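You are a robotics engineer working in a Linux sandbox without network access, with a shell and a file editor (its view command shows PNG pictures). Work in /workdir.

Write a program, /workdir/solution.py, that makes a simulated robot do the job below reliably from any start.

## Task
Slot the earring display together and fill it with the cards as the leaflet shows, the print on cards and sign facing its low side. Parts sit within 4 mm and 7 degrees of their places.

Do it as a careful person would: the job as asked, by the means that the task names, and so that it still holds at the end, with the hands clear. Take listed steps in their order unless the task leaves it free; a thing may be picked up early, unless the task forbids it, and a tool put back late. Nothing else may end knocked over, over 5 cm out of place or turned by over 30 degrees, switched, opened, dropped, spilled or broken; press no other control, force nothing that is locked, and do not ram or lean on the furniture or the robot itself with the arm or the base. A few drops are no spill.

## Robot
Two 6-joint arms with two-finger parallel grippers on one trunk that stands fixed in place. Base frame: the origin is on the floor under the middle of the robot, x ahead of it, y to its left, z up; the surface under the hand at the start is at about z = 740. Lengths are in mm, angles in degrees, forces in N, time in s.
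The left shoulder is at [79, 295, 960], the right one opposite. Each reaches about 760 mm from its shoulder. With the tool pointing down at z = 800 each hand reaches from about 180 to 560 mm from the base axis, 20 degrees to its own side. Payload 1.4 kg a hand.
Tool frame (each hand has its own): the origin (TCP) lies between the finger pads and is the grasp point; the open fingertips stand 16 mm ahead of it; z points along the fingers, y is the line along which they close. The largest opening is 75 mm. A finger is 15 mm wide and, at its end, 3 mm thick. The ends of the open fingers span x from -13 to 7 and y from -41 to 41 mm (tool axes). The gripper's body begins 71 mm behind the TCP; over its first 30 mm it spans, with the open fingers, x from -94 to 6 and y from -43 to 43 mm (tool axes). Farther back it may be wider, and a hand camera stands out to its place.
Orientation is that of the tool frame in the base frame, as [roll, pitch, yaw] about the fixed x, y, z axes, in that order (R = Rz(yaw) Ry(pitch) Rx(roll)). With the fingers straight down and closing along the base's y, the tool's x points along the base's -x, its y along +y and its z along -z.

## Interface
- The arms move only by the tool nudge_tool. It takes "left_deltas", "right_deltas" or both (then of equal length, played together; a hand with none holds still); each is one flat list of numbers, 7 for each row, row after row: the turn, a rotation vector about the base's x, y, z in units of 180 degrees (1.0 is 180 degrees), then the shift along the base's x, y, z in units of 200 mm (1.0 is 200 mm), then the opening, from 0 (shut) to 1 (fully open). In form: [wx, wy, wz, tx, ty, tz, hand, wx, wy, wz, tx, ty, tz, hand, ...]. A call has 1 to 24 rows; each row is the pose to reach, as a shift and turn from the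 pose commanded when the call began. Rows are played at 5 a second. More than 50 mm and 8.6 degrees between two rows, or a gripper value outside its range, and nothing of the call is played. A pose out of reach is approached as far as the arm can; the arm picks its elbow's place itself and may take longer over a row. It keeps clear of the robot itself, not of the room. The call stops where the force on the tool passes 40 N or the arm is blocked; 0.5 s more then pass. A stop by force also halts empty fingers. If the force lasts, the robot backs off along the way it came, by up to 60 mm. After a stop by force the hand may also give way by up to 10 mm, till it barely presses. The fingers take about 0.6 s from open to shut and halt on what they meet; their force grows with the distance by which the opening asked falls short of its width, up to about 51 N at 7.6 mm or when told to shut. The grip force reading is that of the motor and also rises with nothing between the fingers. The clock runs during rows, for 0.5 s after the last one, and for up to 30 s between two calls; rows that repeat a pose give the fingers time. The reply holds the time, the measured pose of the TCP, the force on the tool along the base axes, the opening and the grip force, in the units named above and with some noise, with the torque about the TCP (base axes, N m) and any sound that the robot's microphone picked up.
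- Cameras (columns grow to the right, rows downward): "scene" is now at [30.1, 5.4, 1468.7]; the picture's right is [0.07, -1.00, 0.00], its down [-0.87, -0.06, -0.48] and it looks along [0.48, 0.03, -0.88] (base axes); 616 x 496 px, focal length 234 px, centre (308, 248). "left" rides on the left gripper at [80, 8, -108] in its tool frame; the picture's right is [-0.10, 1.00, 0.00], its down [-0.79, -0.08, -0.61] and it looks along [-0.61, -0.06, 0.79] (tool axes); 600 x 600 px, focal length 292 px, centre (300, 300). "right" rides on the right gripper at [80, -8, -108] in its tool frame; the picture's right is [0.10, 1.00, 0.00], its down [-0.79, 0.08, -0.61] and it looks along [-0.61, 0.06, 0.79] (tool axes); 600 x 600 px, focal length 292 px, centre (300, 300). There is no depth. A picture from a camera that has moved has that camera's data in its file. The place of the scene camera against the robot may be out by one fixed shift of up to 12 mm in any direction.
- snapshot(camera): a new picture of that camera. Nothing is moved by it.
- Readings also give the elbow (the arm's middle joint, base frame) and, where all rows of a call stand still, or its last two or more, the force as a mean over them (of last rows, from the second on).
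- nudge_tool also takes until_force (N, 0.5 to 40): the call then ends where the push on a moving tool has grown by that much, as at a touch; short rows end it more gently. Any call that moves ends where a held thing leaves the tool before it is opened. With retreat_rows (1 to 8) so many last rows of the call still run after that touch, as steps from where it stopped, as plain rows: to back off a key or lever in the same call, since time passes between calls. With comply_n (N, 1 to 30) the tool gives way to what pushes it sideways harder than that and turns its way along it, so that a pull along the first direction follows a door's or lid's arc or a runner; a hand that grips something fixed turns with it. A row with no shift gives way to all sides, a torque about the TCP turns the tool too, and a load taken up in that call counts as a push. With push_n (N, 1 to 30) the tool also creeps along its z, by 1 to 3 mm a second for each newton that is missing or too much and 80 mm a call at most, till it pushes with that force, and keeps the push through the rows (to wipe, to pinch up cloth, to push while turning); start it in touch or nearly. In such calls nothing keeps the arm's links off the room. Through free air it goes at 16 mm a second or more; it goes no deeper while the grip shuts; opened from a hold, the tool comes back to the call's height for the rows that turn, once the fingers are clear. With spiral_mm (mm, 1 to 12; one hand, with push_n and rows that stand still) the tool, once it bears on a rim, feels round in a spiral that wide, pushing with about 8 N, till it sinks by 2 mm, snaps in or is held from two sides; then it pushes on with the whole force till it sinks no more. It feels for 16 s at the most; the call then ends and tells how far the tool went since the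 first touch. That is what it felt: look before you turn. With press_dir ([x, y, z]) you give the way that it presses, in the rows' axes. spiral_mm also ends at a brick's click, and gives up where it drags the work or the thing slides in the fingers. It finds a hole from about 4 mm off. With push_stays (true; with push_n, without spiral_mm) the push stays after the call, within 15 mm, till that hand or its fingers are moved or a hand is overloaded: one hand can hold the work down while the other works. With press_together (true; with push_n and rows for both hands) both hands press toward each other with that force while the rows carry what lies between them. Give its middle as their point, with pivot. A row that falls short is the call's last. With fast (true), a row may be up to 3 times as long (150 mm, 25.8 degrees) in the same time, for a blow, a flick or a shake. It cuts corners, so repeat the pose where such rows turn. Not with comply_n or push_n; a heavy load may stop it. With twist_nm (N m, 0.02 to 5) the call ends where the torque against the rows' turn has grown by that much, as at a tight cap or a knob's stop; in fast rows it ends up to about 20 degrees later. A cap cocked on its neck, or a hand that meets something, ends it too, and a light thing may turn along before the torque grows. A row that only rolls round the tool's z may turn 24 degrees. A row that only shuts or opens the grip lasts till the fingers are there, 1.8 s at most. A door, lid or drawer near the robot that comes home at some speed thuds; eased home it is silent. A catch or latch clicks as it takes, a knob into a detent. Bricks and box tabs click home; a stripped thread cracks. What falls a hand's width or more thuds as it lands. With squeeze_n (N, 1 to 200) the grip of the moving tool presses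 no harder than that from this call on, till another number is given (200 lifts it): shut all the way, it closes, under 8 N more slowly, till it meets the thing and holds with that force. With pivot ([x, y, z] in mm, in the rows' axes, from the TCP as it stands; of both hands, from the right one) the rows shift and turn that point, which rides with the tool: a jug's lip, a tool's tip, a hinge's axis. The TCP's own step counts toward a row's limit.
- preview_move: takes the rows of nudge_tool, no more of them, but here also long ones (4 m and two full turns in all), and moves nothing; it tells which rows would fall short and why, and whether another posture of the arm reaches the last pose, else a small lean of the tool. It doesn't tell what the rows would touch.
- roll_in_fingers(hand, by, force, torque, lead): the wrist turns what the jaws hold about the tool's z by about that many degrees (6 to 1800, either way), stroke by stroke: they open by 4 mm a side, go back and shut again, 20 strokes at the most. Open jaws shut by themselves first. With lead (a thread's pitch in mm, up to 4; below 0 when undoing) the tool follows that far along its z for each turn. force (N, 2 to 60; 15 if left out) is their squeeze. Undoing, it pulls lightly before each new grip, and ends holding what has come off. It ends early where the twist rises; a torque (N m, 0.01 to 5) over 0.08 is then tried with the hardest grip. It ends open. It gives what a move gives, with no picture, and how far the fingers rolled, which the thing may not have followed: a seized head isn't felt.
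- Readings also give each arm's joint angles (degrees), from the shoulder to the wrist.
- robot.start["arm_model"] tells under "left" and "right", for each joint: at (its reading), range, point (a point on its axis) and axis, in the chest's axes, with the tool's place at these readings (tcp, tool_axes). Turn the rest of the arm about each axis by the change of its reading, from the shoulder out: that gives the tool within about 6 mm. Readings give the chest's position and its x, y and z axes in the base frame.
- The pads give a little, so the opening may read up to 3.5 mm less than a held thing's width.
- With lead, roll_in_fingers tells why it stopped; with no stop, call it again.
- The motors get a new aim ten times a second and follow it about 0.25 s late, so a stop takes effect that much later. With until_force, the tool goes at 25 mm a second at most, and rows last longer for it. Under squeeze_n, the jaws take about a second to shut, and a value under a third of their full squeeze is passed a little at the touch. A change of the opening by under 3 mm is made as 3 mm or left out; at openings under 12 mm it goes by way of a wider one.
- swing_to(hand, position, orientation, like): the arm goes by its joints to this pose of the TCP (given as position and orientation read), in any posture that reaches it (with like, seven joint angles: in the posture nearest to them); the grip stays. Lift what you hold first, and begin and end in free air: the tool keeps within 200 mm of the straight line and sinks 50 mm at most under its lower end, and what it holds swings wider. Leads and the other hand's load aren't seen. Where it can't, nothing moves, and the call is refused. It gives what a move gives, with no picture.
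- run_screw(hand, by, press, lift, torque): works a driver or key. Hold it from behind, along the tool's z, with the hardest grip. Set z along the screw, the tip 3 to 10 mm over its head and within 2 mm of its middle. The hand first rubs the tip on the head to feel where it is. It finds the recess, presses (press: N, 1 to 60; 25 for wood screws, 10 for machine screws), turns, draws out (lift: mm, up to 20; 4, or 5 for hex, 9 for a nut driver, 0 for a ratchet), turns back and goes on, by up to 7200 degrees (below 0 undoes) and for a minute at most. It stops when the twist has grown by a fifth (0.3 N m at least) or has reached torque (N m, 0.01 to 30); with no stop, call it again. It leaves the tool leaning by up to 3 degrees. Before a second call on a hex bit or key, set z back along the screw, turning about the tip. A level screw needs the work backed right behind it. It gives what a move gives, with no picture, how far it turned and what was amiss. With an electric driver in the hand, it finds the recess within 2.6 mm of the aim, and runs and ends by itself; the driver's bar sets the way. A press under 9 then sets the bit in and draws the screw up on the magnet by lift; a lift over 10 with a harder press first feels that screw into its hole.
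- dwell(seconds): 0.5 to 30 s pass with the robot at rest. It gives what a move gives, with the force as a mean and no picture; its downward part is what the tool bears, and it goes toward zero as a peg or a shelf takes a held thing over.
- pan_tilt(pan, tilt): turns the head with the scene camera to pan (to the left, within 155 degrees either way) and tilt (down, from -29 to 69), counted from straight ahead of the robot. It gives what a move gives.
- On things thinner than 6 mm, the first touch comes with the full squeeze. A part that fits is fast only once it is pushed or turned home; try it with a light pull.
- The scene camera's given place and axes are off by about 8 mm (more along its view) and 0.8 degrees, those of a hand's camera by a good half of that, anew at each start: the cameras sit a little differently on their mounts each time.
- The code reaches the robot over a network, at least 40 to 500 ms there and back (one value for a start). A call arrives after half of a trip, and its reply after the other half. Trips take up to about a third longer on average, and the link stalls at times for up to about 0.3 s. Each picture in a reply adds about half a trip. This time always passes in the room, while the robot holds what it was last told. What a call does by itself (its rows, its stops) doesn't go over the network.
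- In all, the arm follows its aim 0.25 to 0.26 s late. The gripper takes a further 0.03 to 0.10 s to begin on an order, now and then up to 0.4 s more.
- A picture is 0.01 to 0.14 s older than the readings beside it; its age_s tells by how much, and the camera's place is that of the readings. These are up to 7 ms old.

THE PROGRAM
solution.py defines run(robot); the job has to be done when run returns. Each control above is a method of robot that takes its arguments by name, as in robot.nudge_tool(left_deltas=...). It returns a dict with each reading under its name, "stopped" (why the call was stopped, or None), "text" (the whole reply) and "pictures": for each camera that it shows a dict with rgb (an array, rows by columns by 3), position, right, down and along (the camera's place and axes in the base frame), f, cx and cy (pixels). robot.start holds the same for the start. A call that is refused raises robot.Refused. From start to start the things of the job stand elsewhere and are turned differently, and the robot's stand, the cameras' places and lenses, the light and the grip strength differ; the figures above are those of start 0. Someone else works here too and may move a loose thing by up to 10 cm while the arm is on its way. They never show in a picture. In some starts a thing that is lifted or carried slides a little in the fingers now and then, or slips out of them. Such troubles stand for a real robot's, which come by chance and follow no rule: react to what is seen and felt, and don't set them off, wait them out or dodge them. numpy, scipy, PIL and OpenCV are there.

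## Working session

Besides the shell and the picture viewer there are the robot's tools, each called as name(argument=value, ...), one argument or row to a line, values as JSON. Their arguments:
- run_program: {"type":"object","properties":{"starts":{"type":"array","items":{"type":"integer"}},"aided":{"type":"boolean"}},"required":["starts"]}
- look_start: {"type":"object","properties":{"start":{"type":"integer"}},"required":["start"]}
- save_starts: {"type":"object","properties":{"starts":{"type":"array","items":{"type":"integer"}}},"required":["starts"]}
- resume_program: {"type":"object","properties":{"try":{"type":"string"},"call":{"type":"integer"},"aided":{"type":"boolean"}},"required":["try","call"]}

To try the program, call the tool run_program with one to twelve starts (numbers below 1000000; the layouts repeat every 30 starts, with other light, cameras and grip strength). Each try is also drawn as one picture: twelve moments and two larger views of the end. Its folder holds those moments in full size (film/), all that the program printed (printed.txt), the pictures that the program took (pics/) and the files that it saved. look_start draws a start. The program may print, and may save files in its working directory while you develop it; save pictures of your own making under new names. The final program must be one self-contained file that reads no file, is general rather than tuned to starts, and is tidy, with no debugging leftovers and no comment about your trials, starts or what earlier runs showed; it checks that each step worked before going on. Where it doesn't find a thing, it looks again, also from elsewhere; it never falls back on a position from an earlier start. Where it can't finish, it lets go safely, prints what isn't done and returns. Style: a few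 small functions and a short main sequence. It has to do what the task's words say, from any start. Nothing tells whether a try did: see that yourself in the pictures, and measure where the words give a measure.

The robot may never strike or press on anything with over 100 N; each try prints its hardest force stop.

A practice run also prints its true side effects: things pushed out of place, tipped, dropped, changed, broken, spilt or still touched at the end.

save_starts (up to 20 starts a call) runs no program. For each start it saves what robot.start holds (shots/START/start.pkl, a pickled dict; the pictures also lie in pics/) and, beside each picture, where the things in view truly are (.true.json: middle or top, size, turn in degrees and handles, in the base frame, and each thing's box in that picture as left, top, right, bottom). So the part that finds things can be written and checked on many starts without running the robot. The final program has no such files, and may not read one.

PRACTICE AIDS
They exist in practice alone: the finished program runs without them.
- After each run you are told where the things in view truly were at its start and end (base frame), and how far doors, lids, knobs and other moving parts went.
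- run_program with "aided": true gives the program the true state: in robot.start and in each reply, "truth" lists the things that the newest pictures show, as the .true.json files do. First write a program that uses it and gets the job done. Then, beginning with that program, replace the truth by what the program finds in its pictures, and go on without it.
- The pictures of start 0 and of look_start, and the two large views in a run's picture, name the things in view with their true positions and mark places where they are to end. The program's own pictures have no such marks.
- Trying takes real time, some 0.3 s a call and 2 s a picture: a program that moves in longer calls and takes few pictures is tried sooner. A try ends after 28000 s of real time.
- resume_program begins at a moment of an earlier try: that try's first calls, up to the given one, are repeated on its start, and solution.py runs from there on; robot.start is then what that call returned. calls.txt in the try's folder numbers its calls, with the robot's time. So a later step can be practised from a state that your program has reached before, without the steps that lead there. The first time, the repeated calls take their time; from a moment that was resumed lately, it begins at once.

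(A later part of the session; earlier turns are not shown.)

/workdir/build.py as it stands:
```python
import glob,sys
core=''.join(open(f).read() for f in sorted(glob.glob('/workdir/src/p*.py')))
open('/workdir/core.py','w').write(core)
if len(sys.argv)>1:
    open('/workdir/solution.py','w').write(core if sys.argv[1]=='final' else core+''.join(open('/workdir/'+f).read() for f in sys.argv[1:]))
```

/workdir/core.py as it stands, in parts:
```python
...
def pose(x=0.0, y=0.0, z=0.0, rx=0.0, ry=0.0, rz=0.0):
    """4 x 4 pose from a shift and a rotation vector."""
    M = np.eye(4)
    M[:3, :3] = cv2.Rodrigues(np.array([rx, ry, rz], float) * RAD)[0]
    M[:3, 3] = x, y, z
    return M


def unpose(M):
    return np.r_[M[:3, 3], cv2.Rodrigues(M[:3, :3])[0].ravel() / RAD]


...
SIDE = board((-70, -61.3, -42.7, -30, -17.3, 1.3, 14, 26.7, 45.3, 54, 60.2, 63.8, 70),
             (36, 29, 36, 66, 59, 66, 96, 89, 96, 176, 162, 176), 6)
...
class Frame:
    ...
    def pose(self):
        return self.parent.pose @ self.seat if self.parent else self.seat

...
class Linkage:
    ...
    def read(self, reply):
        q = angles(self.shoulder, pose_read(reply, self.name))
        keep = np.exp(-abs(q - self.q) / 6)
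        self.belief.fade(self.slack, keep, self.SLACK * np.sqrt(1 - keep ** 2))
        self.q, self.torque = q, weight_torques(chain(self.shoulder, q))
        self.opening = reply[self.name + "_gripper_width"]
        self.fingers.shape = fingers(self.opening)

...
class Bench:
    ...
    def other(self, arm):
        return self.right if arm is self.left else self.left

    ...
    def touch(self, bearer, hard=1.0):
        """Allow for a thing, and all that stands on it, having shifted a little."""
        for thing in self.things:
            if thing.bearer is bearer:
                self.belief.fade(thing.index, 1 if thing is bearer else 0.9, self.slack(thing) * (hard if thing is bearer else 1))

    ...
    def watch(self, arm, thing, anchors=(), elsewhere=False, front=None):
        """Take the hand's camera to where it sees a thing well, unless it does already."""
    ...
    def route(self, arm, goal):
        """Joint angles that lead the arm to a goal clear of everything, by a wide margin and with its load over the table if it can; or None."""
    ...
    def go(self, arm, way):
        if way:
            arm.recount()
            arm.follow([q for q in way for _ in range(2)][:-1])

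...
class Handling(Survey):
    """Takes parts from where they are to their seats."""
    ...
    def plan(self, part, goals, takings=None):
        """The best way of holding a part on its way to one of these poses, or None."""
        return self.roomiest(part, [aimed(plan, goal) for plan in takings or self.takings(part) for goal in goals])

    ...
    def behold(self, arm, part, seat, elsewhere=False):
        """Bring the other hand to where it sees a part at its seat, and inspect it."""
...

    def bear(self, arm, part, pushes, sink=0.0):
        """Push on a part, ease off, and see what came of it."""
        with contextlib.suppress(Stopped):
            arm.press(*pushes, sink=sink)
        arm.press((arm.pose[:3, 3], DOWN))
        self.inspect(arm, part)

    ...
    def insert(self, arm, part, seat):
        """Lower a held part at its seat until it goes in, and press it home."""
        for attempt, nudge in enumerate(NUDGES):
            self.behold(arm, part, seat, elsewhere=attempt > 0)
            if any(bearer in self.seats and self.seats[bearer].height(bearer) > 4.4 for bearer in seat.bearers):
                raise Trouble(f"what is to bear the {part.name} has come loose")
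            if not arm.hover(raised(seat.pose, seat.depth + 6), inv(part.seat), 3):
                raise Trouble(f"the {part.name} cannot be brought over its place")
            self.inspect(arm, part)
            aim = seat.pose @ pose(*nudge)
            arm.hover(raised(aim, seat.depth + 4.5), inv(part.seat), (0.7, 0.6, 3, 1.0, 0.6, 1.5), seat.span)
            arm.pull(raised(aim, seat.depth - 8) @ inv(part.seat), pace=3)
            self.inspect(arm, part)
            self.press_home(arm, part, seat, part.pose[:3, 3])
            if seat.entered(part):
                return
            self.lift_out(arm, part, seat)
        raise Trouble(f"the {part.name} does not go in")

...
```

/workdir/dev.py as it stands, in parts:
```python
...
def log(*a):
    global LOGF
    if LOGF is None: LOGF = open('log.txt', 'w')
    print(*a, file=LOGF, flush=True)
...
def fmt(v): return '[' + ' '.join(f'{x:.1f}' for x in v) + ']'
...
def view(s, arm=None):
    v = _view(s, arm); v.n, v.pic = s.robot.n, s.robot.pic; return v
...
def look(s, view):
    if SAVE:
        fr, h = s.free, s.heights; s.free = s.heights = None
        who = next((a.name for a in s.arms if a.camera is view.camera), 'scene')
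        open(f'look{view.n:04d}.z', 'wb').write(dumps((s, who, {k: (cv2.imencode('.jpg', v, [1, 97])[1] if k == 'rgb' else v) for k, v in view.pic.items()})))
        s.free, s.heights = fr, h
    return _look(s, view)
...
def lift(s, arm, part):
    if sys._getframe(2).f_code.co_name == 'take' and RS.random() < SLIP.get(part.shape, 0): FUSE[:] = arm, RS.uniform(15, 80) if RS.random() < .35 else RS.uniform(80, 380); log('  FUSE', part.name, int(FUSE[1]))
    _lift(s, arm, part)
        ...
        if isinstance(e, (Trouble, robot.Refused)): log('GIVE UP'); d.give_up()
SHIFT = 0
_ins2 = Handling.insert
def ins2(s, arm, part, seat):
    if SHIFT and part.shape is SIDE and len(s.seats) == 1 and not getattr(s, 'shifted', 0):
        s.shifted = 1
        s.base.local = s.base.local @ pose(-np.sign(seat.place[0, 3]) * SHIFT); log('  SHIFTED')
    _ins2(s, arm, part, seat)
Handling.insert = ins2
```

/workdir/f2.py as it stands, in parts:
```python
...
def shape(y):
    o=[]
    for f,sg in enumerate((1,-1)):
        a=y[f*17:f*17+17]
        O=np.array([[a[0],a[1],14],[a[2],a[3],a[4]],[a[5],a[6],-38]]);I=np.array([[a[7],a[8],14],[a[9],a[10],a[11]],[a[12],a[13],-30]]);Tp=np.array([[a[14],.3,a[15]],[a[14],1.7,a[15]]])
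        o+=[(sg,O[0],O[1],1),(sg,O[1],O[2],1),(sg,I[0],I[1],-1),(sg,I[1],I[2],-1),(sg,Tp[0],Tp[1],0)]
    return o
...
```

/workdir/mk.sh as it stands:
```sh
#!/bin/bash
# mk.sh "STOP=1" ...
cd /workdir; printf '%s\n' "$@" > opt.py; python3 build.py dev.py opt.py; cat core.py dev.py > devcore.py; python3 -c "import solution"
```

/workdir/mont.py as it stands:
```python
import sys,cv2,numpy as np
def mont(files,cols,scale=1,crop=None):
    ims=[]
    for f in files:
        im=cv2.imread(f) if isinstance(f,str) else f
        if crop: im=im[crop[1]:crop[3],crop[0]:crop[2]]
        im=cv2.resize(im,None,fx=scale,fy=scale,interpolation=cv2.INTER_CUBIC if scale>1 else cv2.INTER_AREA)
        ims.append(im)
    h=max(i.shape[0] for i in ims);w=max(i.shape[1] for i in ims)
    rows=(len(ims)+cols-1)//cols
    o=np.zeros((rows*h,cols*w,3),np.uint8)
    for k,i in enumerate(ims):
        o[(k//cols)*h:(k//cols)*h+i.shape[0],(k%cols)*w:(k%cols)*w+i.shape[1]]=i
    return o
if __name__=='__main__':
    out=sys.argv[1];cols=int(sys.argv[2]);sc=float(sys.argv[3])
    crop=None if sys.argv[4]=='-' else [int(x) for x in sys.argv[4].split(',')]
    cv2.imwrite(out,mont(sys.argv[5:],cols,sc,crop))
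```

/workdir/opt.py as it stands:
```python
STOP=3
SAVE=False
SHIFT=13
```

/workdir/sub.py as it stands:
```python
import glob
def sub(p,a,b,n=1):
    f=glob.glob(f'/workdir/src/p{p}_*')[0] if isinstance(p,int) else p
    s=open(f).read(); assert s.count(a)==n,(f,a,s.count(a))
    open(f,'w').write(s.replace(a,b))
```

run_program(
  starts=[175,178],
)

```text
start 175: the program ran to its end; ended at 395 s after 202 calls; force stops 0; side effects: none; picture: runs/055_start175/film.png
truly, at the start (base frame, mm): display base middle [477.0, -23.0, 751.0], turned -39.0 degrees; stepped side middle [452.0, -281.0, 834.0], turned -96.0 degrees; stepped side middle [447.0, -332.0, 834.0], turned -96.0 degrees; slotted rail middle [258.0, 240.0, 749.0], turned -90.0 degrees; slotted rail middle [243.0, -28.0, 749.0], turned 100.0 degrees; slotted rail middle [308.0, 101.0, 749.0], turned -90.0 degrees; green earring card middle [507.0, 279.0, 775.0], turned -87.0 degrees; green earring card middle [446.0, 342.0, 775.0], turned -87.0 degrees; green earring card middle [568.0, 215.0, 775.0], turned -87.0 degrees; yellow earring card middle [452.0, 210.0, 775.0], turned -87.0 degrees; yellow earring card middle [562.0, 347.0, 775.0], turned -87.0 degrees; yellow earring card middle [504.0, 344.0, 775.0], turned -87.0 degrees; red earring card middle [565.0, 281.0, 775.0], turned -87.0 degrees; red earring card middle [510.0, 213.0, 775.0], turned -87.0 degrees; red earring card middle [449.0, 276.0, 775.0], turned -87.0 degrees; blue sign middle [457.0, -229.0, 768.0], turned 174.0 degrees
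truly, at the end (base frame, mm): display base middle [401.0, -32.0, 751.0], turned -86.0 degrees; stepped side middle [393.0, 68.0, 836.0], turned -86.0 degrees; stepped side middle [408.0, -132.0, 836.0], turned -86.0 degrees; slotted rail middle [258.0, 240.0, 749.0], turned -90.0 degrees; slotted rail middle [243.0, -28.0, 749.0], turned 100.0 degrees; slotted rail middle [320.0, 243.0, 749.0], turned -91.0 degrees; green earring card middle [507.0, 279.0, 775.0], turned -87.0 degrees; green earring card middle [446.0, 342.0, 775.0], turned -87.0 degrees; green earring card middle [568.0, 215.0, 775.0], turned -87.0 degrees; yellow earring card middle [452.0, 210.0, 775.0], turned -87.0 degrees; yellow earring card middle [562.0, 347.0, 775.0], turned -87.0 degrees; yellow earring card middle [504.0, 344.0, 775.0], turned -87.0 degrees; red earring card middle [565.0, 281.0, 775.0], turned -87.0 degrees; red earring card middle [510.0, 213.0, 775.0], turned -87.0 degrees; red earring card middle [449.0, 276.0, 775.0], turned -87.0 degrees; blue sign middle [457.0, -229.0, 768.0], turned 174.0 degrees

start 178: the program ran to its end; ended at 426 s after 227 calls; force stops 0; side effects: none; picture: runs/055_start178/film.png
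truly, at the start (base frame, mm): display base middle [475.0, 14.0, 751.0], turned -96.0 degrees; stepped side middle [489.0, -213.0, 834.0], turned -89.0 degrees; stepped side middle [490.0, -265.0, 834.0], turned -89.0 degrees; slotted rail middle [342.0, 126.0, 749.0], turned -90.0 degrees; slotted rail middle [289.0, 26.0, 749.0], turned -91.0 degrees; slotted rail middle [285.0, 338.0, 749.0], turned 85.0 degrees; green earring card middle [566.0, 296.0, 775.0], turned -73.0 degrees; green earring card middle [492.0, 342.0, 775.0], turned -73.0 degrees; green earring card middle [641.0, 250.0, 775.0], turned -73.0 degrees; yellow earring card middle [530.0, 216.0, 775.0], turned -73.0 degrees; yellow earring card middle [603.0, 376.0, 775.0], turned -73.0 degrees; yellow earring card middle [547.0, 359.0, 775.0], turned -73.0 degrees; red earring card middle [622.0, 313.0, 775.0], turned -73.0 degrees; red earring card middle [586.0, 233.0, 775.0], turned -73.0 degrees; red earring card middle [511.0, 279.0, 775.0], turned -73.0 degrees; blue sign middle [488.0, -161.0, 768.0], turned -179.0 degrees
truly, at the end (base frame, mm): display base middle [364.0, 12.0, 751.0], turned -91.0 degrees; stepped side middle [365.0, 112.0, 836.0], turned -91.0 degrees; stepped side middle [363.0, -88.0, 836.0], turned -90.0 degrees; slotted rail middle [357.0, 290.0, 749.0], turned 70.0 degrees; slotted rail middle [381.0, 467.0, 749.0], turned -23.0 degrees; slotted rail middle [285.0, 338.0, 749.0], turned 85.0 degrees; green earring card middle [566.0, 296.0, 775.0], turned -73.0 degrees; green earring card middle [492.0, 342.0, 775.0], turned -73.0 degrees; green earring card middle [641.0, 250.0, 775.0], turned -73.0 degrees; yellow earring card middle [530.0, 216.0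, 775.0], turned -73.0 degrees; yellow earring card middle [603.0, 376.0, 775.0], turned -73.0 degrees; yellow earring card middle [547.0, 359.0, 775.0], turned -73.0 degrees; red earring card middle [622.0, 313.0, 775.0], turned -73.0 degrees; red earring card middle [586.0, 233.0, 775.0], turned -73.0 degrees; red earring card middle [511.0, 279.0, 775.0], turned -73.0 degrees; blue sign middle [488.0, -161.0, 768.0], turned -179.0 degrees
```

```bash
cd /workdir && for s in 175 178; do echo == $s; sed -n '/SHIFTED/,$p' runs/055_start$s/log.txt | head -14 | cut -c1-170;  sed -n '/SHIFTED/,$p' runs/055_start$s/log.txt | grep -cE "DOWN"; grep -E "TROUBLE|locate" runs/055_start$s/log.txt | tail -n +7 | head -20; done
```

```text
== 175
  SHIFTED
 173 t360 go left n2 q[-33, 24, 85, 49, -8, -12]
 177 t363 look left base46 stand66 holder80 rail76 side*71 side0 sign72
 177 t363 look right base80 stand73 holder82 side*58 sign61 side70
 178 t366 hover right n1 [-1.3 -0.3 0.1 0.0 0.3 0.1]
 182 t369 look left base67 stand74 holder81 rail79 side*74 side68 sign63
 182 t369 look right base85 stand73 holder81 side*62 sign64 side63
 184 t374 hover right n2 [0.7 0.1 -0.8 -0.0 0.0 -0.1]
 189 t379 look left base66 stand75 holder81 rail78 side*72 side69 sign66
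 189 t379 look right base86 stand75 holder82 side*55 sign63 side65
   DOWN side [0.0 0.2 8.4] [0.0 -0.2 8.7] r0.0
 195 t386 look left base66 stand76 holder81 rail79 side*67 side70 sign64
 195 t386 look right base87 stand76 holder80 side*54 sign63 side63
   pressed [0.0 -0.0 -11.0] -> [-0.5 0.1 -0.4] [-0.5 -0.2 -0.5] r-0.0 
1
== 178
  SHIFTED
 203 t399 look left base77 stand59 holder69 rail74 side68 side*47 sign75
 203 t399 look right base84 stand79 holder86 side*68 sign60 side70
 204 t401 hover right n1 [-0.9 -1.6 -1.0 -0.2 0.1 -0.1]
 208 t403 look left base77 stand70 holder68 rail74 side69 side*51 sign76
 208 t403 look right base87 stand79 holder87 side*70 sign61 side71
 209 t406 hover right n1 [0.6 0.3 1.4 -0.0 0.0 -0.2]
 214 t411 look left base77 stand69 holder69 rail74 side68 side*54 sign76
 214 t411 look right base84 stand79 holder88 side*66 sign61 side62
   DOWN side [0.2 0.1 8.0] [0.2 0.2 8.3] r0.1
 220 t417 look left base77 stand69 holder69 rail75 side69 side*54 sign76
 220 t417 look right base85 stand79 holder85 side*64 sign60 side75
   pressed [0.0 -0.0 -11.0] -> [0.1 0.0 0.3] [0.1 0.2 0.5] r-0.2 
 227 t425 look left base77 stand71 holder70 rail75 side70 side54 sign77
1
```

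```bash
cd /workdir && cp final_052.py solution.py; P=runs/053_start175/pics; F=$(ls $P | grep scene.png | sort -n | tail -7 | sed "s#^#$P/#"); echo $F; python3 mont.py v/a.png 4 2.0 260,205,445,315 $F; python3 mont.py v/b.png 4 0.62 - $P/237_right.png $P/240_right.png $P/247_left.png $P/250_right.png $P/255_left.png $P/257_right.png $P/261_left.png $P/264_right.png; python3 - <<'E'
import cv2,numpy as np
a,b=cv2.imread('v/a.png'),cv2.imread('v/b.png');w=max(a.shape[1],b.shape[1])
cv2.imwrite('v/m.png',np.vstack([np.pad(i,((0,0),(0,w-i.shape[1]),(0,0))) for i in (a,b)]))
E
sed -n 57,163p src/p8_rescue.py; sed -n 277,301p src/p8_rescue.py
```

```text
runs/053_start175/pics/049_scene.png runs/053_start175/pics/222_scene.png runs/053_start175/pics/224_scene.png runs/053_start175/pics/489_scene.png runs/053_start175/pics/727_scene.png runs/053_start175/pics/984_scene.png runs/053_start175/pics/1213_scene.png
class Rescue(Handling):
    """Finds a part that has fallen, and gets it back into a good grip."""

    def __init__(self, robot):
        super().__init__(robot)
        self.goals, self.taken, self.oriented, self.lost = {}, {}, True, []

    def orient(self, view, part):
        """Count a part the way round that its mark shows."""
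        if part.shape in MARKS:
            mark, solids = MARKS[part.shape], np.concatenate([self.screens(view.camera), part.solids])
            contrasts = [contrast(view, moved(part.pose @ turn, mark.lines), solids) for turn in mark.turns]
            scores = [0 if c is None else c / mark.least - 1 for c in contrasts]
            if max(scores) > 0.2 or not self.oriented:
                part.turn(mark.turns[np.argmax(scores)])
                self.oriented = bool(max(scores) > 0.2)

    def find_fallen(self, part):
        """Look from the head and from the hands until two views agree on how a part lies."""
        self.things = [thing for thing in self.things if thing is not part]
        near, clues, fitted, tops = middle(part), [], False, skyline(self.solids()[1:])
        guesses = [raised(part.pose, -drop) for drop in range(0, 160, 4)] + [raised(self.taken.get(part, part.pose), rise) for rise in (0, 3, 6, 10)]
        ground, around = (grown(self.free, -9) > 0) & (CELLS[..., 0] > self.edge + 10), grown(self.free, 30) > 0
        alike = [thing.solids for thing in self.things if thing.colour == part.colour]
        below = raised(part.pose, tops[cell_of(near)] - part.solids[..., 2].min())

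        def allowed(points):
            return (norm((points - near)[:, :2], axis=1) < 280) & around[cell_of(points)] & (points[:, 2] < TABLE_Z + 215)
        for attempt in range(9):
            if attempt % 3 == 1 and not fitted:
                part.put(self.floor, inv(self.floor.pose) @ below, ROUGHLY)
            eye = sorted(self.arms, key=lambda arm: norm(arm.shoulder[:3, 3] - middle(part)))[attempt % 4 == 3]
            with contextlib.suppress(Trouble):
                if attempt:
                    self.watch(eye, part, elsewhere=True)
            view = self.view(eye) if attempt else self.overview(0)
            self.look(view)
            clues.append(Clue(view, part.colour, self.screens(view.camera), np.concatenate([NOTHING, *alike]), ground))
            place = likeliest(clues, part.shape, guesses + [part.pose], allowed, tops, self.random)
            if place is None or any(mismatch(moved(place, part.shape.solids), solids) < 6 for solids in alike):
                continue
            agreed = fitted and mismatch(moved(place, part.shape.solids), part.solids) < 8 + part.shape.size.max() / 15
            if agreed:
                part.doubt(ROUGHLY / 4)
            else:
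                part.put(self.floor, inv(self.floor.pose) @ place, ROUGHLY)
                self.oriented = part.shape not in MARKS
            guesses.append(place)
            fitted = attempt > 0 and (fit(view, part, np.concatenate([self.screens(view.camera), part.solids])) or 0) > 0.42
            if fitted:
                self.orient(view, part)
                if agreed:
                    return self.things.append(part)
        part.put(self.floor, inv(self.floor.pose) @ below, ROUGHLY)
        raise Trouble(f"the {part.name} has fallen out of sight")

    def confirm(self, arm, thing):
        if thing.parent is not self.floor:
            return super().confirm(arm, thing)
        self.look(self.view(arm))
        return True

    def lift(self, arm, part):
        self.taken[part] = part.pose
        super().lift(arm, part)

    def drags(self, part):
        """Strokes that would drag a fallen part past the other things to more room and nearer to a hand, the best first."""
        others, solids, tops, shifts = self.solids(part), part.solids + (0, 0, 2), upside(part), []
        least = min(gap(solids, others), 3) - 1
        for turn, far in self.random.uniform((0, 20), (2 * np.pi, 130), (300, 2)):
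            shift = far * np.array([np.cos(turn), np.sin(turn), 0])
            end = solids + shift
            if self.free[cell_of(end)].all() and end[..., 0].min() > self.edge + 25:
                if all(gap(solids + shift * share, others) > least for share in np.linspace(0, 1, 12)):
                    stretch = min(norm((middle(part) + shift - arm.shoulder[:3, 3])[:2]) for arm in self.arms)
                    shifts.append((gap(end - (0, 0, 20), others) / 2 - abs(stretch - 340) / 4, shift))
        for _, shift in sorted(shifts, key=lambda s: -s[0])[:40]:
            top = max(self.random.choice(tops, 3), key=lambda top: (top - middle(part)) @ shift / 3 - norm(np.cross(top - middle(part), shift)))
            yield np.linspace(top, top + shift, 8)

    def stir(self, part):
        """Drag a fallen part elsewhere by a fingertip."""
        arm, tools, ways = self.fingertip(part, self.drags(part))
        arm.grip(0)
        self.travel(arm, ways[0][-1], ways[0])
        arm.follow(ways[0][::-1], pace=12)
        arm.follow([arm.joints(raised(tool, -7)) for tool in tools[:1] + tools], pace=6)
        part.put(self.floor, inv(self.floor.pose) @ tools[-1] @ inv(tools[0]) @ part.pose, ROUGHLY)
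        arm.follow(ways[1], pace=12)

    def take_up(self, part):
        """Lift a fallen part by the best hold that it offers; if that fails, move it."""
        options = []
        for part.handle in [HANDLES[part.shape]] * self.oriented + HOLDS[part.shape]:
            direct = part.handle is HANDLES[part.shape] and self.plan(part, self.goals.get(part, []))
            if plan := direct or self.hold(part, middle(part)):
                options.append((plan.merit + 8 * bool(direct) - 3 * sum(handle is part.handle for handle, _ in self.misses), plan, part.handle))
        if not options or len(self.misses) > 2:
            self.misses = []
            self.stir(part)
            raise Trouble(f"the {part.name} has fallen where it cannot be gripped")
        _, plan, part.handle = max(options, key=lambda option: option[0])
        if not self.close_on(part, plan):
            raise Trouble(f"the {part.name} could not be picked up")
        self.lift(plan.arm, part)

    def regrip(self, part):
        """Get a held part into a grip with which it can go to its goal."""
        for _ in range(5):
            if part.handle is HANDLES[part.shape] and self.plan(part, self.goals[part]):
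                return
            self.hand_over(part)
        raise Trouble(f"there is no good grip on the {part.name}")

    def take(self, part, goals):
        self.goals[part] = goals()
        if part.parent in self.arms:
            self.regrip(part)
        return super().take(part, goals)

    def retrieve(self, part):
        """Get a fallen part back into a hand; a rail that lies as it did at first is left there."""
        if part.parent is self.floor:
            self.find_fallen(part)
            if part.shape is RAIL and self.oriented and part.pose[2, 2] > 0.99 and middle(part)[2] < TABLE_Z + 13:
                part.handle = HANDLES[RAIL]
                return part.put(self.table, self.lying(part.pose), ROUGH)
            self.take_up(part)
        if part in self.goals:
            self.regrip(part)
```

View /workdir/v/m.png

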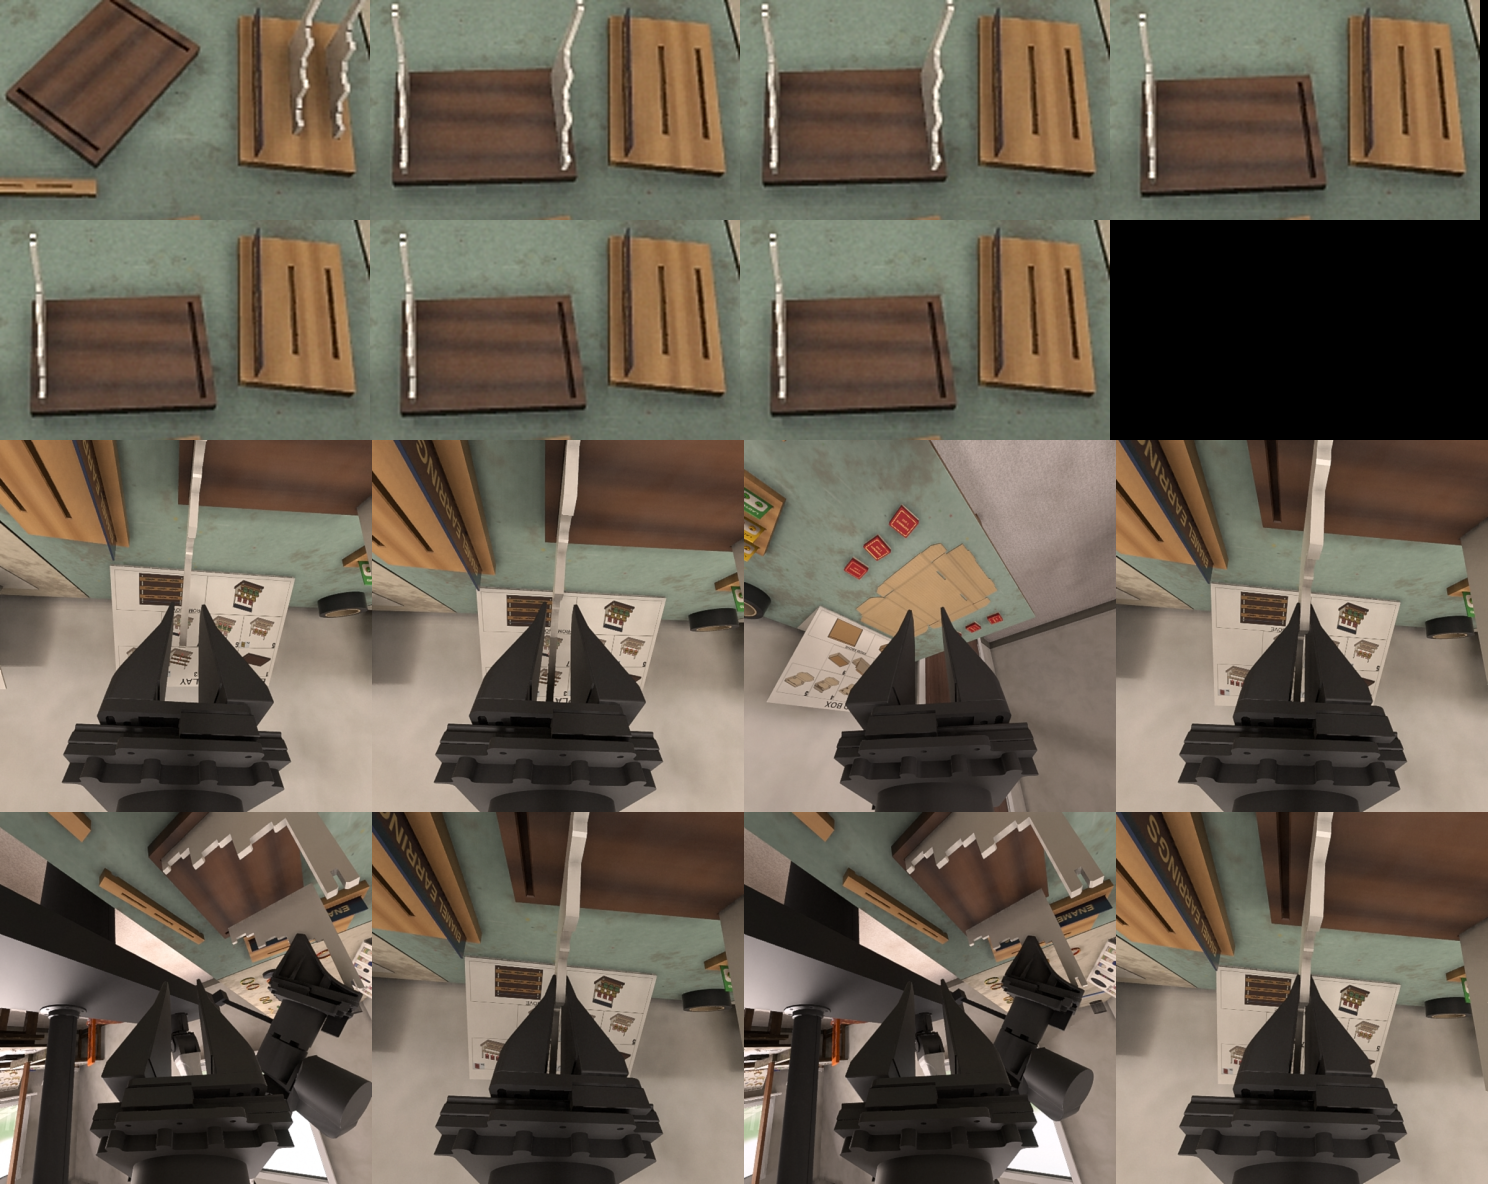

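```bash
cd /workdir && python3 - <<'E'
s=open('dev.py').read()
s=s[:s.index('SHIFT = 0')]+'''SHIFT = 0
_car = Handling.carry
def car(s, arm, part, goal):
    r = _car(s, arm, part, goal)
    if SHIFT and part.shape is SIDE and len(s.seats) == 1 and not getattr(s, 'shifted', 0):
        s.shifted = 1; o = s.other(arm); s.go(o, s.route(o, o.rest))
        s.base.local = s.base.local @ pose(-np.sign((inv(s.base.pose) @ goal)[0, 3]) * SHIFT, 12); log('  SHIFTED')
    return r
Handling.carry = car
'''
open('dev.py','w').write(s)
E
./mk.sh STOP=3 SAVE=False SHIFT=14.5
```

```text
(no output)
```

run_program(
  starts=[175,178,170,172],
)

```text
start 175: the program ran to its end; ended at 1160 s after 711 calls; force stops 0; side effects: none; picture: runs/056_start175/film.png
truly, at the start (base frame, mm): display base middle [477.0, -23.0, 751.0], turned -39.0 degrees; stepped side middle [452.0, -281.0, 834.0], turned -96.0 degrees; stepped side middle [447.0, -332.0, 834.0], turned -96.0 degrees; slotted rail middle [258.0, 240.0, 749.0], turned -90.0 degrees; slotted rail middle [243.0, -28.0, 749.0], turned 100.0 degrees; slotted rail middle [308.0, 101.0, 749.0], turned -90.0 degrees; green earring card middle [507.0, 279.0, 775.0], turned -87.0 degrees; green earring card middle [446.0, 342.0, 775.0], turned -87.0 degrees; green earring card middle [568.0, 215.0, 775.0], turned -87.0 degrees; yellow earring card middle [452.0, 210.0, 775.0], turned -87.0 degrees; yellow earring card middle [562.0, 347.0, 775.0], turned -87.0 degrees; yellow earring card middle [504.0, 344.0, 775.0], turned -87.0 degrees; red earring card middle [565.0, 281.0, 775.0], turned -87.0 degrees; red earring card middle [510.0, 213.0, 775.0], turned -87.0 degrees; red earring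 card middle [449.0, 276.0, 775.0], turned -87.0 degrees; blue sign middle [457.0, -229.0, 768.0], turned 174.0 degrees
truly, at the end (base frame, mm): display base middle [397.0, -32.0, 751.0], turned -87.0 degrees; stepped side middle [391.0, 68.0, 836.0], turned -87.0 degrees; stepped side middle [402.0, -133.0, 836.0], turned -87.0 degrees; slotted rail middle [258.0, 240.0, 749.0], turned -90.0 degrees; slotted rail middle [243.0, -28.0, 749.0], turned 100.0 degrees; slotted rail middle [327.0, 237.0, 749.0], turned 92.0 degrees; green earring card middle [507.0, 279.0, 775.0], turned -87.0 degrees; green earring card middle [446.0, 342.0, 775.0], turned -87.0 degrees; green earring card middle [568.0, 215.0, 775.0], turned -87.0 degrees; yellow earring card middle [452.0, 210.0, 775.0], turned -87.0 degrees; red earring card middle [510.0, 213.0, 775.0], turned -87.0 degrees; red earring card middle [449.0, 276.0, 775.0], turned -87.0 degrees; blue sign middle [457.0, -229.0, 768.0], turned 174.0 degrees; panel holder middle [452.0, -281.0, 749.0], turned -96.0 degrees; leaflet middle [761.0, -70.0, 873.0], turned -91.0 degrees; card holder middle [511.0, 279.0, 748.0], turned -87.0 degrees

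start 178: the program ran to its end; ended at 439 s after 226 calls; force stops 0; side effects: none; picture: runs/056_start178/film.png
truly, at the start (base frame, mm): display base middle [475.0, 14.0, 751.0], turned -96.0 degrees; stepped side middle [489.0, -213.0, 834.0], turned -89.0 degrees; stepped side middle [490.0, -265.0, 834.0], turned -89.0 degrees; slotted rail middle [342.0, 126.0, 749.0], turned -90.0 degrees; slotted rail middle [289.0, 26.0, 749.0], turned -91.0 degrees; slotted rail middle [285.0, 338.0, 749.0], turned 85.0 degrees; green earring card middle [566.0, 296.0, 775.0], turned -73.0 degrees; green earring card middle [492.0, 342.0, 775.0], turned -73.0 degrees; green earring card middle [641.0, 250.0, 775.0], turned -73.0 degrees; yellow earring card middle [530.0, 216.0, 775.0], turned -73.0 degrees; yellow earring card middle [603.0, 376.0, 775.0], turned -73.0 degrees; yellow earring card middle [547.0, 359.0, 775.0], turned -73.0 degrees; red earring card middle [622.0, 313.0, 775.0], turned -73.0 degrees; red earring card middle [586.0, 233.0, 775.0], turned -73.0 degrees; red earring card middle [511.0, 279.0, 775.0], turned -73.0 degrees; blue sign middle [488.0, -161.0, 768.0], turned -179.0 degrees
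truly, at the end (base frame, mm): display base middle [371.0, 2.0, 751.0], turned -92.0 degrees; stepped side middle [375.0, 102.0, 836.0], turned -92.0 degrees; stepped side middle [368.0, -98.0, 836.0], turned -92.0 degrees; slotted rail middle [369.0, 186.0, 749.0], turned 6.0 degrees; slotted rail middle [344.0, 346.0, 749.0], turned -94.0 degrees; slotted rail middle [285.0, 338.0, 749.0], turned 85.0 degrees; green earring card middle [641.0, 250.0, 775.0], turned -73.0 degrees; yellow earring card middle [530.0, 216.0, 775.0], turned -73.0 degrees; yellow earring card middle [603.0, 376.0, 775.0], turned -73.0 degrees; red earring card middle [622.0, 313.0, 775.0], turned -73.0 degrees; red earring card middle [586.0, 233.0, 775.0], turned -73.0 degrees; blue sign middle [488.0, -161.0, 768.0], turned -179.0 degrees; panel holder middle [489.0, -213.0, 749.0], turned -89.0 degrees; card holder middle [570.0, 297.0, 748.0], turned -73.0 degrees; black roll cap middle [407.0, -464.0, 747.0], turned 90.0 degrees; green bangle middle [320.0, -464.0, 744.0], turned 133.0 degrees

start 170: the program ran to its end; ended at 409 s after 211 calls; force stops 0; side effects: none; picture: runs/056_start170/film.png
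truly, at the start (base frame, mm): display base middle [511.0, -50.0, 751.0], turned -86.0 degrees; stepped side middle [439.0, -311.0, 834.0], turned -96.0 degrees; stepped side middle [434.0, -363.0, 834.0], turned -96.0 degrees; slotted rail middle [287.0, 202.0, 749.0], turned 86.0 degrees; slotted rail middle [285.0, -42.0, 749.0], turned -83.0 degrees; slotted rail middle [348.0, -27.0, 749.0], turned -90.0 degrees; green earring card middle [505.0, 222.0, 775.0], turned -121.0 degrees; green earring card middle [489.0, 309.0, 775.0], turned -121.0 degrees; green earring card middle [521.0, 136.0, 775.0], turned -121.0 degrees; yellow earring card middle [422.0, 195.0, 775.0], turned -121.0 degrees; yellow earring card middle [589.0, 249.0, 775.0], turned -121.0 degrees; yellow earring card middle [539.0, 279.0, 775.0], turned -121.0 degrees; red earring card middle [555.0, 193.0, 775.0], turned -121.0 degrees; red earring card middle [472.0, 166.0, 775.0], turned -121.0 degrees; red earring card middle [455.0, 252.0, 775.0], turned -121.0 degrees; blue sign middle [444.0, -260.0, 768.0], turned 174.0 degrees
truly, at the end (base frame, mm): display base middle [389.0, -65.0, 751.0], turned -86.0 degrees; stepped side middle [382.0, 35.0, 836.0], turned -86.0 degrees; stepped side middle [396.0, -164.0, 836.0], turned -86.0 degrees; slotted rail middle [287.0, 202.0, 749.0], turned 86.0 degrees; slotted rail middle [380.0, 377.0, 749.0], turned 8.0 degrees; slotted rail middle [345.0, 213.0, 749.0], turned 87.0 degrees; green earring card middle [505.0, 222.0, 775.0], turned -121.0 degrees; green earring card middle [489.0, 309.0, 775.0], turned -121.0 degrees; green earring card middle [521.0, 136.0, 775.0], turned -121.0 degrees; yellow earring card middle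 [422.0, 195.0, 775.0], turned -121.0 degrees; yellow earring card middle [589.0, 249.0, 775.0], turned -121.0 degrees; yellow earring card middle [539.0, 279.0, 775.0], turned -121.0 degrees; red earring card middle [555.0, 193.0, 775.0], turned -121.0 degrees; red earring card middle [472.0, 166.0, 775.0], turned -121.0 degrees; red earring card middle [455.0, 252.0, 775.0], turned -121.0 degrees; blue sign middle [444.0, -260.0, 768.0], turned 174.0 degrees

start 172: the program ran to its end; ended at 791 s after 414 calls; force stops 0; side effects: none; picture: runs/056_start172/film.png
truly, at the start (base frame, mm): display base middle [407.0, -73.0, 751.0], turned 83.0 degrees; stepped side middle [363.0, -312.0, 834.0], turned -85.0 degrees; stepped side middle [367.0, -364.0, 834.0], turned -85.0 degrees; slotted rail middle [267.0, 301.0, 749.0], turned 67.0 degrees; slotted rail middle [183.0, -130.0, 749.0], turned 101.0 degrees; slotted rail middle [262.0, 53.0, 749.0], turned -84.0 degrees; green earring card middle [454.0, 200.0, 775.0], turned -108.0 degrees; green earring card middle [420.0, 281.0, 775.0], turned -108.0 degrees; green earring card middle [488.0, 119.0, 775.0], turned -108.0 degrees; yellow earring card middle [378.0, 155.0, 775.0], turned -108.0 degrees; yellow earring card middle [530.0, 244.0, 775.0], turned -108.0 degrees; yellow earring card middle [475.0, 262.0, 775.0], turned -108.0 degrees; red earring card middle [509.0, 181.0, 775.0], turned -108.0 degrees; red earring card middle [433.0, 137.0, 775.0], turned -108.0 degrees; red earring card middle [399.0, 218.0, 775.0], turned -108.0 degrees; blue sign middle [359.0, -260.0, 768.0], turned -175.0 degrees
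truly, at the end (base frame, mm): display base middle [389.0, -91.0, 751.0], turned 87.0 degrees; stepped side middle [394.0, 9.0, 836.0], turned -93.0 degrees; stepped side middle [383.0, -190.0, 836.0], turned -93.0 degrees; slotted rail middle [267.0, 301.0, 749.0], turned 67.0 degrees; slotted rail middle [216.0, -120.0, 749.0], turned 114.0 degrees; slotted rail middle [262.0, 53.0, 749.0], turned -84.0 degrees; green earring card middle [454.0, 200.0, 775.0], turned -108.0 degrees; green earring card middle [420.0, 281.0, 775.0], turned -108.0 degrees; green earring card middle [488.0, 119.0, 775.0], turned -108.0 degrees; yellow earring card middle [378.0, 155.0, 775.0], turned -108.0 degrees; yellow earring card middle [475.0, 262.0, 775.0], turned -108.0 degrees; red earring card middle [509.0, 181.0, 775.0], turned -108.0 degrees; red earring card middle [433.0, 137.0, 775.0], turned -108.0 degrees; red earring card middle [399.0, 218.0, 775.0], turned -108.0 degrees; blue sign middle [359.0, -260.0, 768.0], turned -175.0 degrees; panel holder middle [363.0, -312.0, 749.0], turned -85.0 degrees
```

```bash
cd /workdir && cp final_052.py solution.py; for s in 175 178 170 172; do echo == $s; sed -n '/SHIFTED/,$p' runs/056_start$s/log.txt | head -12 | cut -c1-170;  sed -n '/SHIFTED/,$p' runs/056_start$s/log.txt | grep -cE "DOWN"; grep -E "TROUBLE|locate" runs/056_start$s/log.txt | tail -n +7 | head -12; done
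```

```text
== 175
  SHIFTED
 167 t347 look left holder71 rail69
 167 t347 look right base64 stand67 holder61 side*60 sign60 side0
 170 t359 go left n1 q[-33, 0, 116, 24, -17, 0]
 174 t362 look left base42 stand63 rail69 side*72 side0 sign59
 174 t362 look right base83 stand72 holder53 side*57 sign60 side0
 175 t366 hover right n1 [-0.1 -2.0 0.9 -0.2 -0.0 0.2]
 179 t368 look left base31 stand67 rail74 side*73 side0 sign78
 179 t368 look right base72 stand80 holder49 side*60 sign65
 181 t374 hover right n2 [0.0 0.2 1.5 0.0 -0.0 -0.1]
 186 t379 look left base0 stand70 rail72 side*69 side0 sign77
 186 t379 look right base70 stand81 holder41 side*58 sign69 side0
13
  TROUBLE the side does not go in
  TROUBLE the side does not go in
 666 t1084 locate base True [395.9 -28.5 -87.2]
  TROUBLE the display has been moved
== 178
  SHIFTED
 195 t397 look left holder78 rail83 rail83
 195 t397 look right base83 stand63 holder73 side*72 sign53 side0
 198 t409 go left n2 q[-27, 2, 129, 9, -21, 2]
 202 t411 look left base65 stand66 side*61 side67 sign79
 202 t411 look right base75 stand74 holder79 side*71 sign56 side69
 203 t414 hover right n1 [1.1 1.0 2.0 0.0 0.1 0.3]
 207 t417 look left base64 stand63 side*63 side68 sign81
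 207 t417 look right base83 stand76 holder84 side*70 sign59 side71
 208 t420 hover right n1 [-0.4 -0.0 -0.9 -0.2 0.0 -0.1]
 213 t424 look left base64 stand65 side*65 side68 sign79
 213 t424 look right base81 stand76 holder87 side*69 sign60 side72
1
== 170
  SHIFTED
 179 t364 look left holder85 rail75
 179 t364 look right base83 stand69 holder76 side*56 sign62 side46
 182 t376 go left n2 q[-26, 38, 64, 83, -41, 110]
 186 t379 look left base65 stand72 rail85 rail82 side65 side*57 sign80
 186 t379 look right base79 stand74 holder79 side*54 sign65 side0
 187 t382 hover right n1 [-0.4 0.3 1.2 -0.1 0.3 0.1]
 191 t384 look left base68 stand74 rail85 rail85 side66 side*60 sign79
 191 t384 look right base81 stand77 holder76 side*51 sign67 side60
 193 t389 hover right n2 [-0.4 -0.3 -0.5 0.1 0.2 -0.1]
 198 t394 look left base68 stand71 rail84 rail86 side68 side*62 sign79
 198 t394 look right base85 stand79 holder77 side*48 sign66 side67
1
== 172
  SHIFTED
 159 t398 look left rail84
 159 t398 look right base82 stand78 side*63 sign75 side73
 162 t412 go left n2 q[-41, 18, 111, 9, -17, -5]
 166 t414 look left base60 stand51 rail85 side*61 side0 sign76
 166 t414 look right base74 stand75 side*60 sign75
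 167 t419 hover right n1 [0.2 -1.8 0.7 0.0 0.2 -0.2]
 171 t421 look left base52 stand73 rail84 side*64 side0 sign78
 171 t421 look right base74 stand85 side*58 sign79
 174 t429 hover right n3 [-0.8 -0.6 0.1 -0.1 0.1 0.0]
 179 t435 look left base54 stand71 rail83 side*66 side0 sign75
 179 t435 look right base73 stand86 side*56 sign80 side0
7
 42 t114 locate rail False [0.0 0.0 90.0]
 44 t117 locate rail False [0.0 0.0 90.0]
 46 t120 locate rail False [0.0 0.0 90.0]
 50 t130 locate rail True [181.0 -128.6 101.3]
  TROUBLE the side does not go in
```

```bash
cd /workdir && python3 - <<'E'
from sub import sub
sub(7,'''    def bear(self, arm, part, pushes, sink=0.0):''','''    def refind(self, eye):
        """Look afresh at where the display stands, as it may have been dragged along."""
        self.watch(eye, self.base, elsewhere=True)
        self.touch(self.base, 10)
        self.look(self.view(eye))

    def bear(self, arm, part, pushes, sink=0.0):''')
sub(7,'''            self.behold(arm, part, seat, elsewhere=attempt > 0)
            if any(bearer''','''            if attempt in (2, 4):
                self.refind(self.other(arm))
            self.behold(arm, part, seat, elsewhere=attempt > 0)
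            if any(bearer''')
sub(8,'''        self.lift(plan.arm, part)

    def postures''','''        self.lift(plan.arm, part)
        self.refind(self.other(plan.arm))

    def postures''')
s=open('dev.py').read()
s+='''_rf = Handling.refind
def rf(s, eye):
    b = s.base.pose; _rf(s, eye); log('  REFIND', sys._getframe(1).f_code.co_name, fmt(unpose(inv(b) @ s.base.pose)[[0, 1, 5]]))
Handling.refind = rf
'''
open('dev.py','w').write(s)
E
./mk.sh STOP=3 SAVE=False SHIFT=14.5
```

```text
(no output)
```

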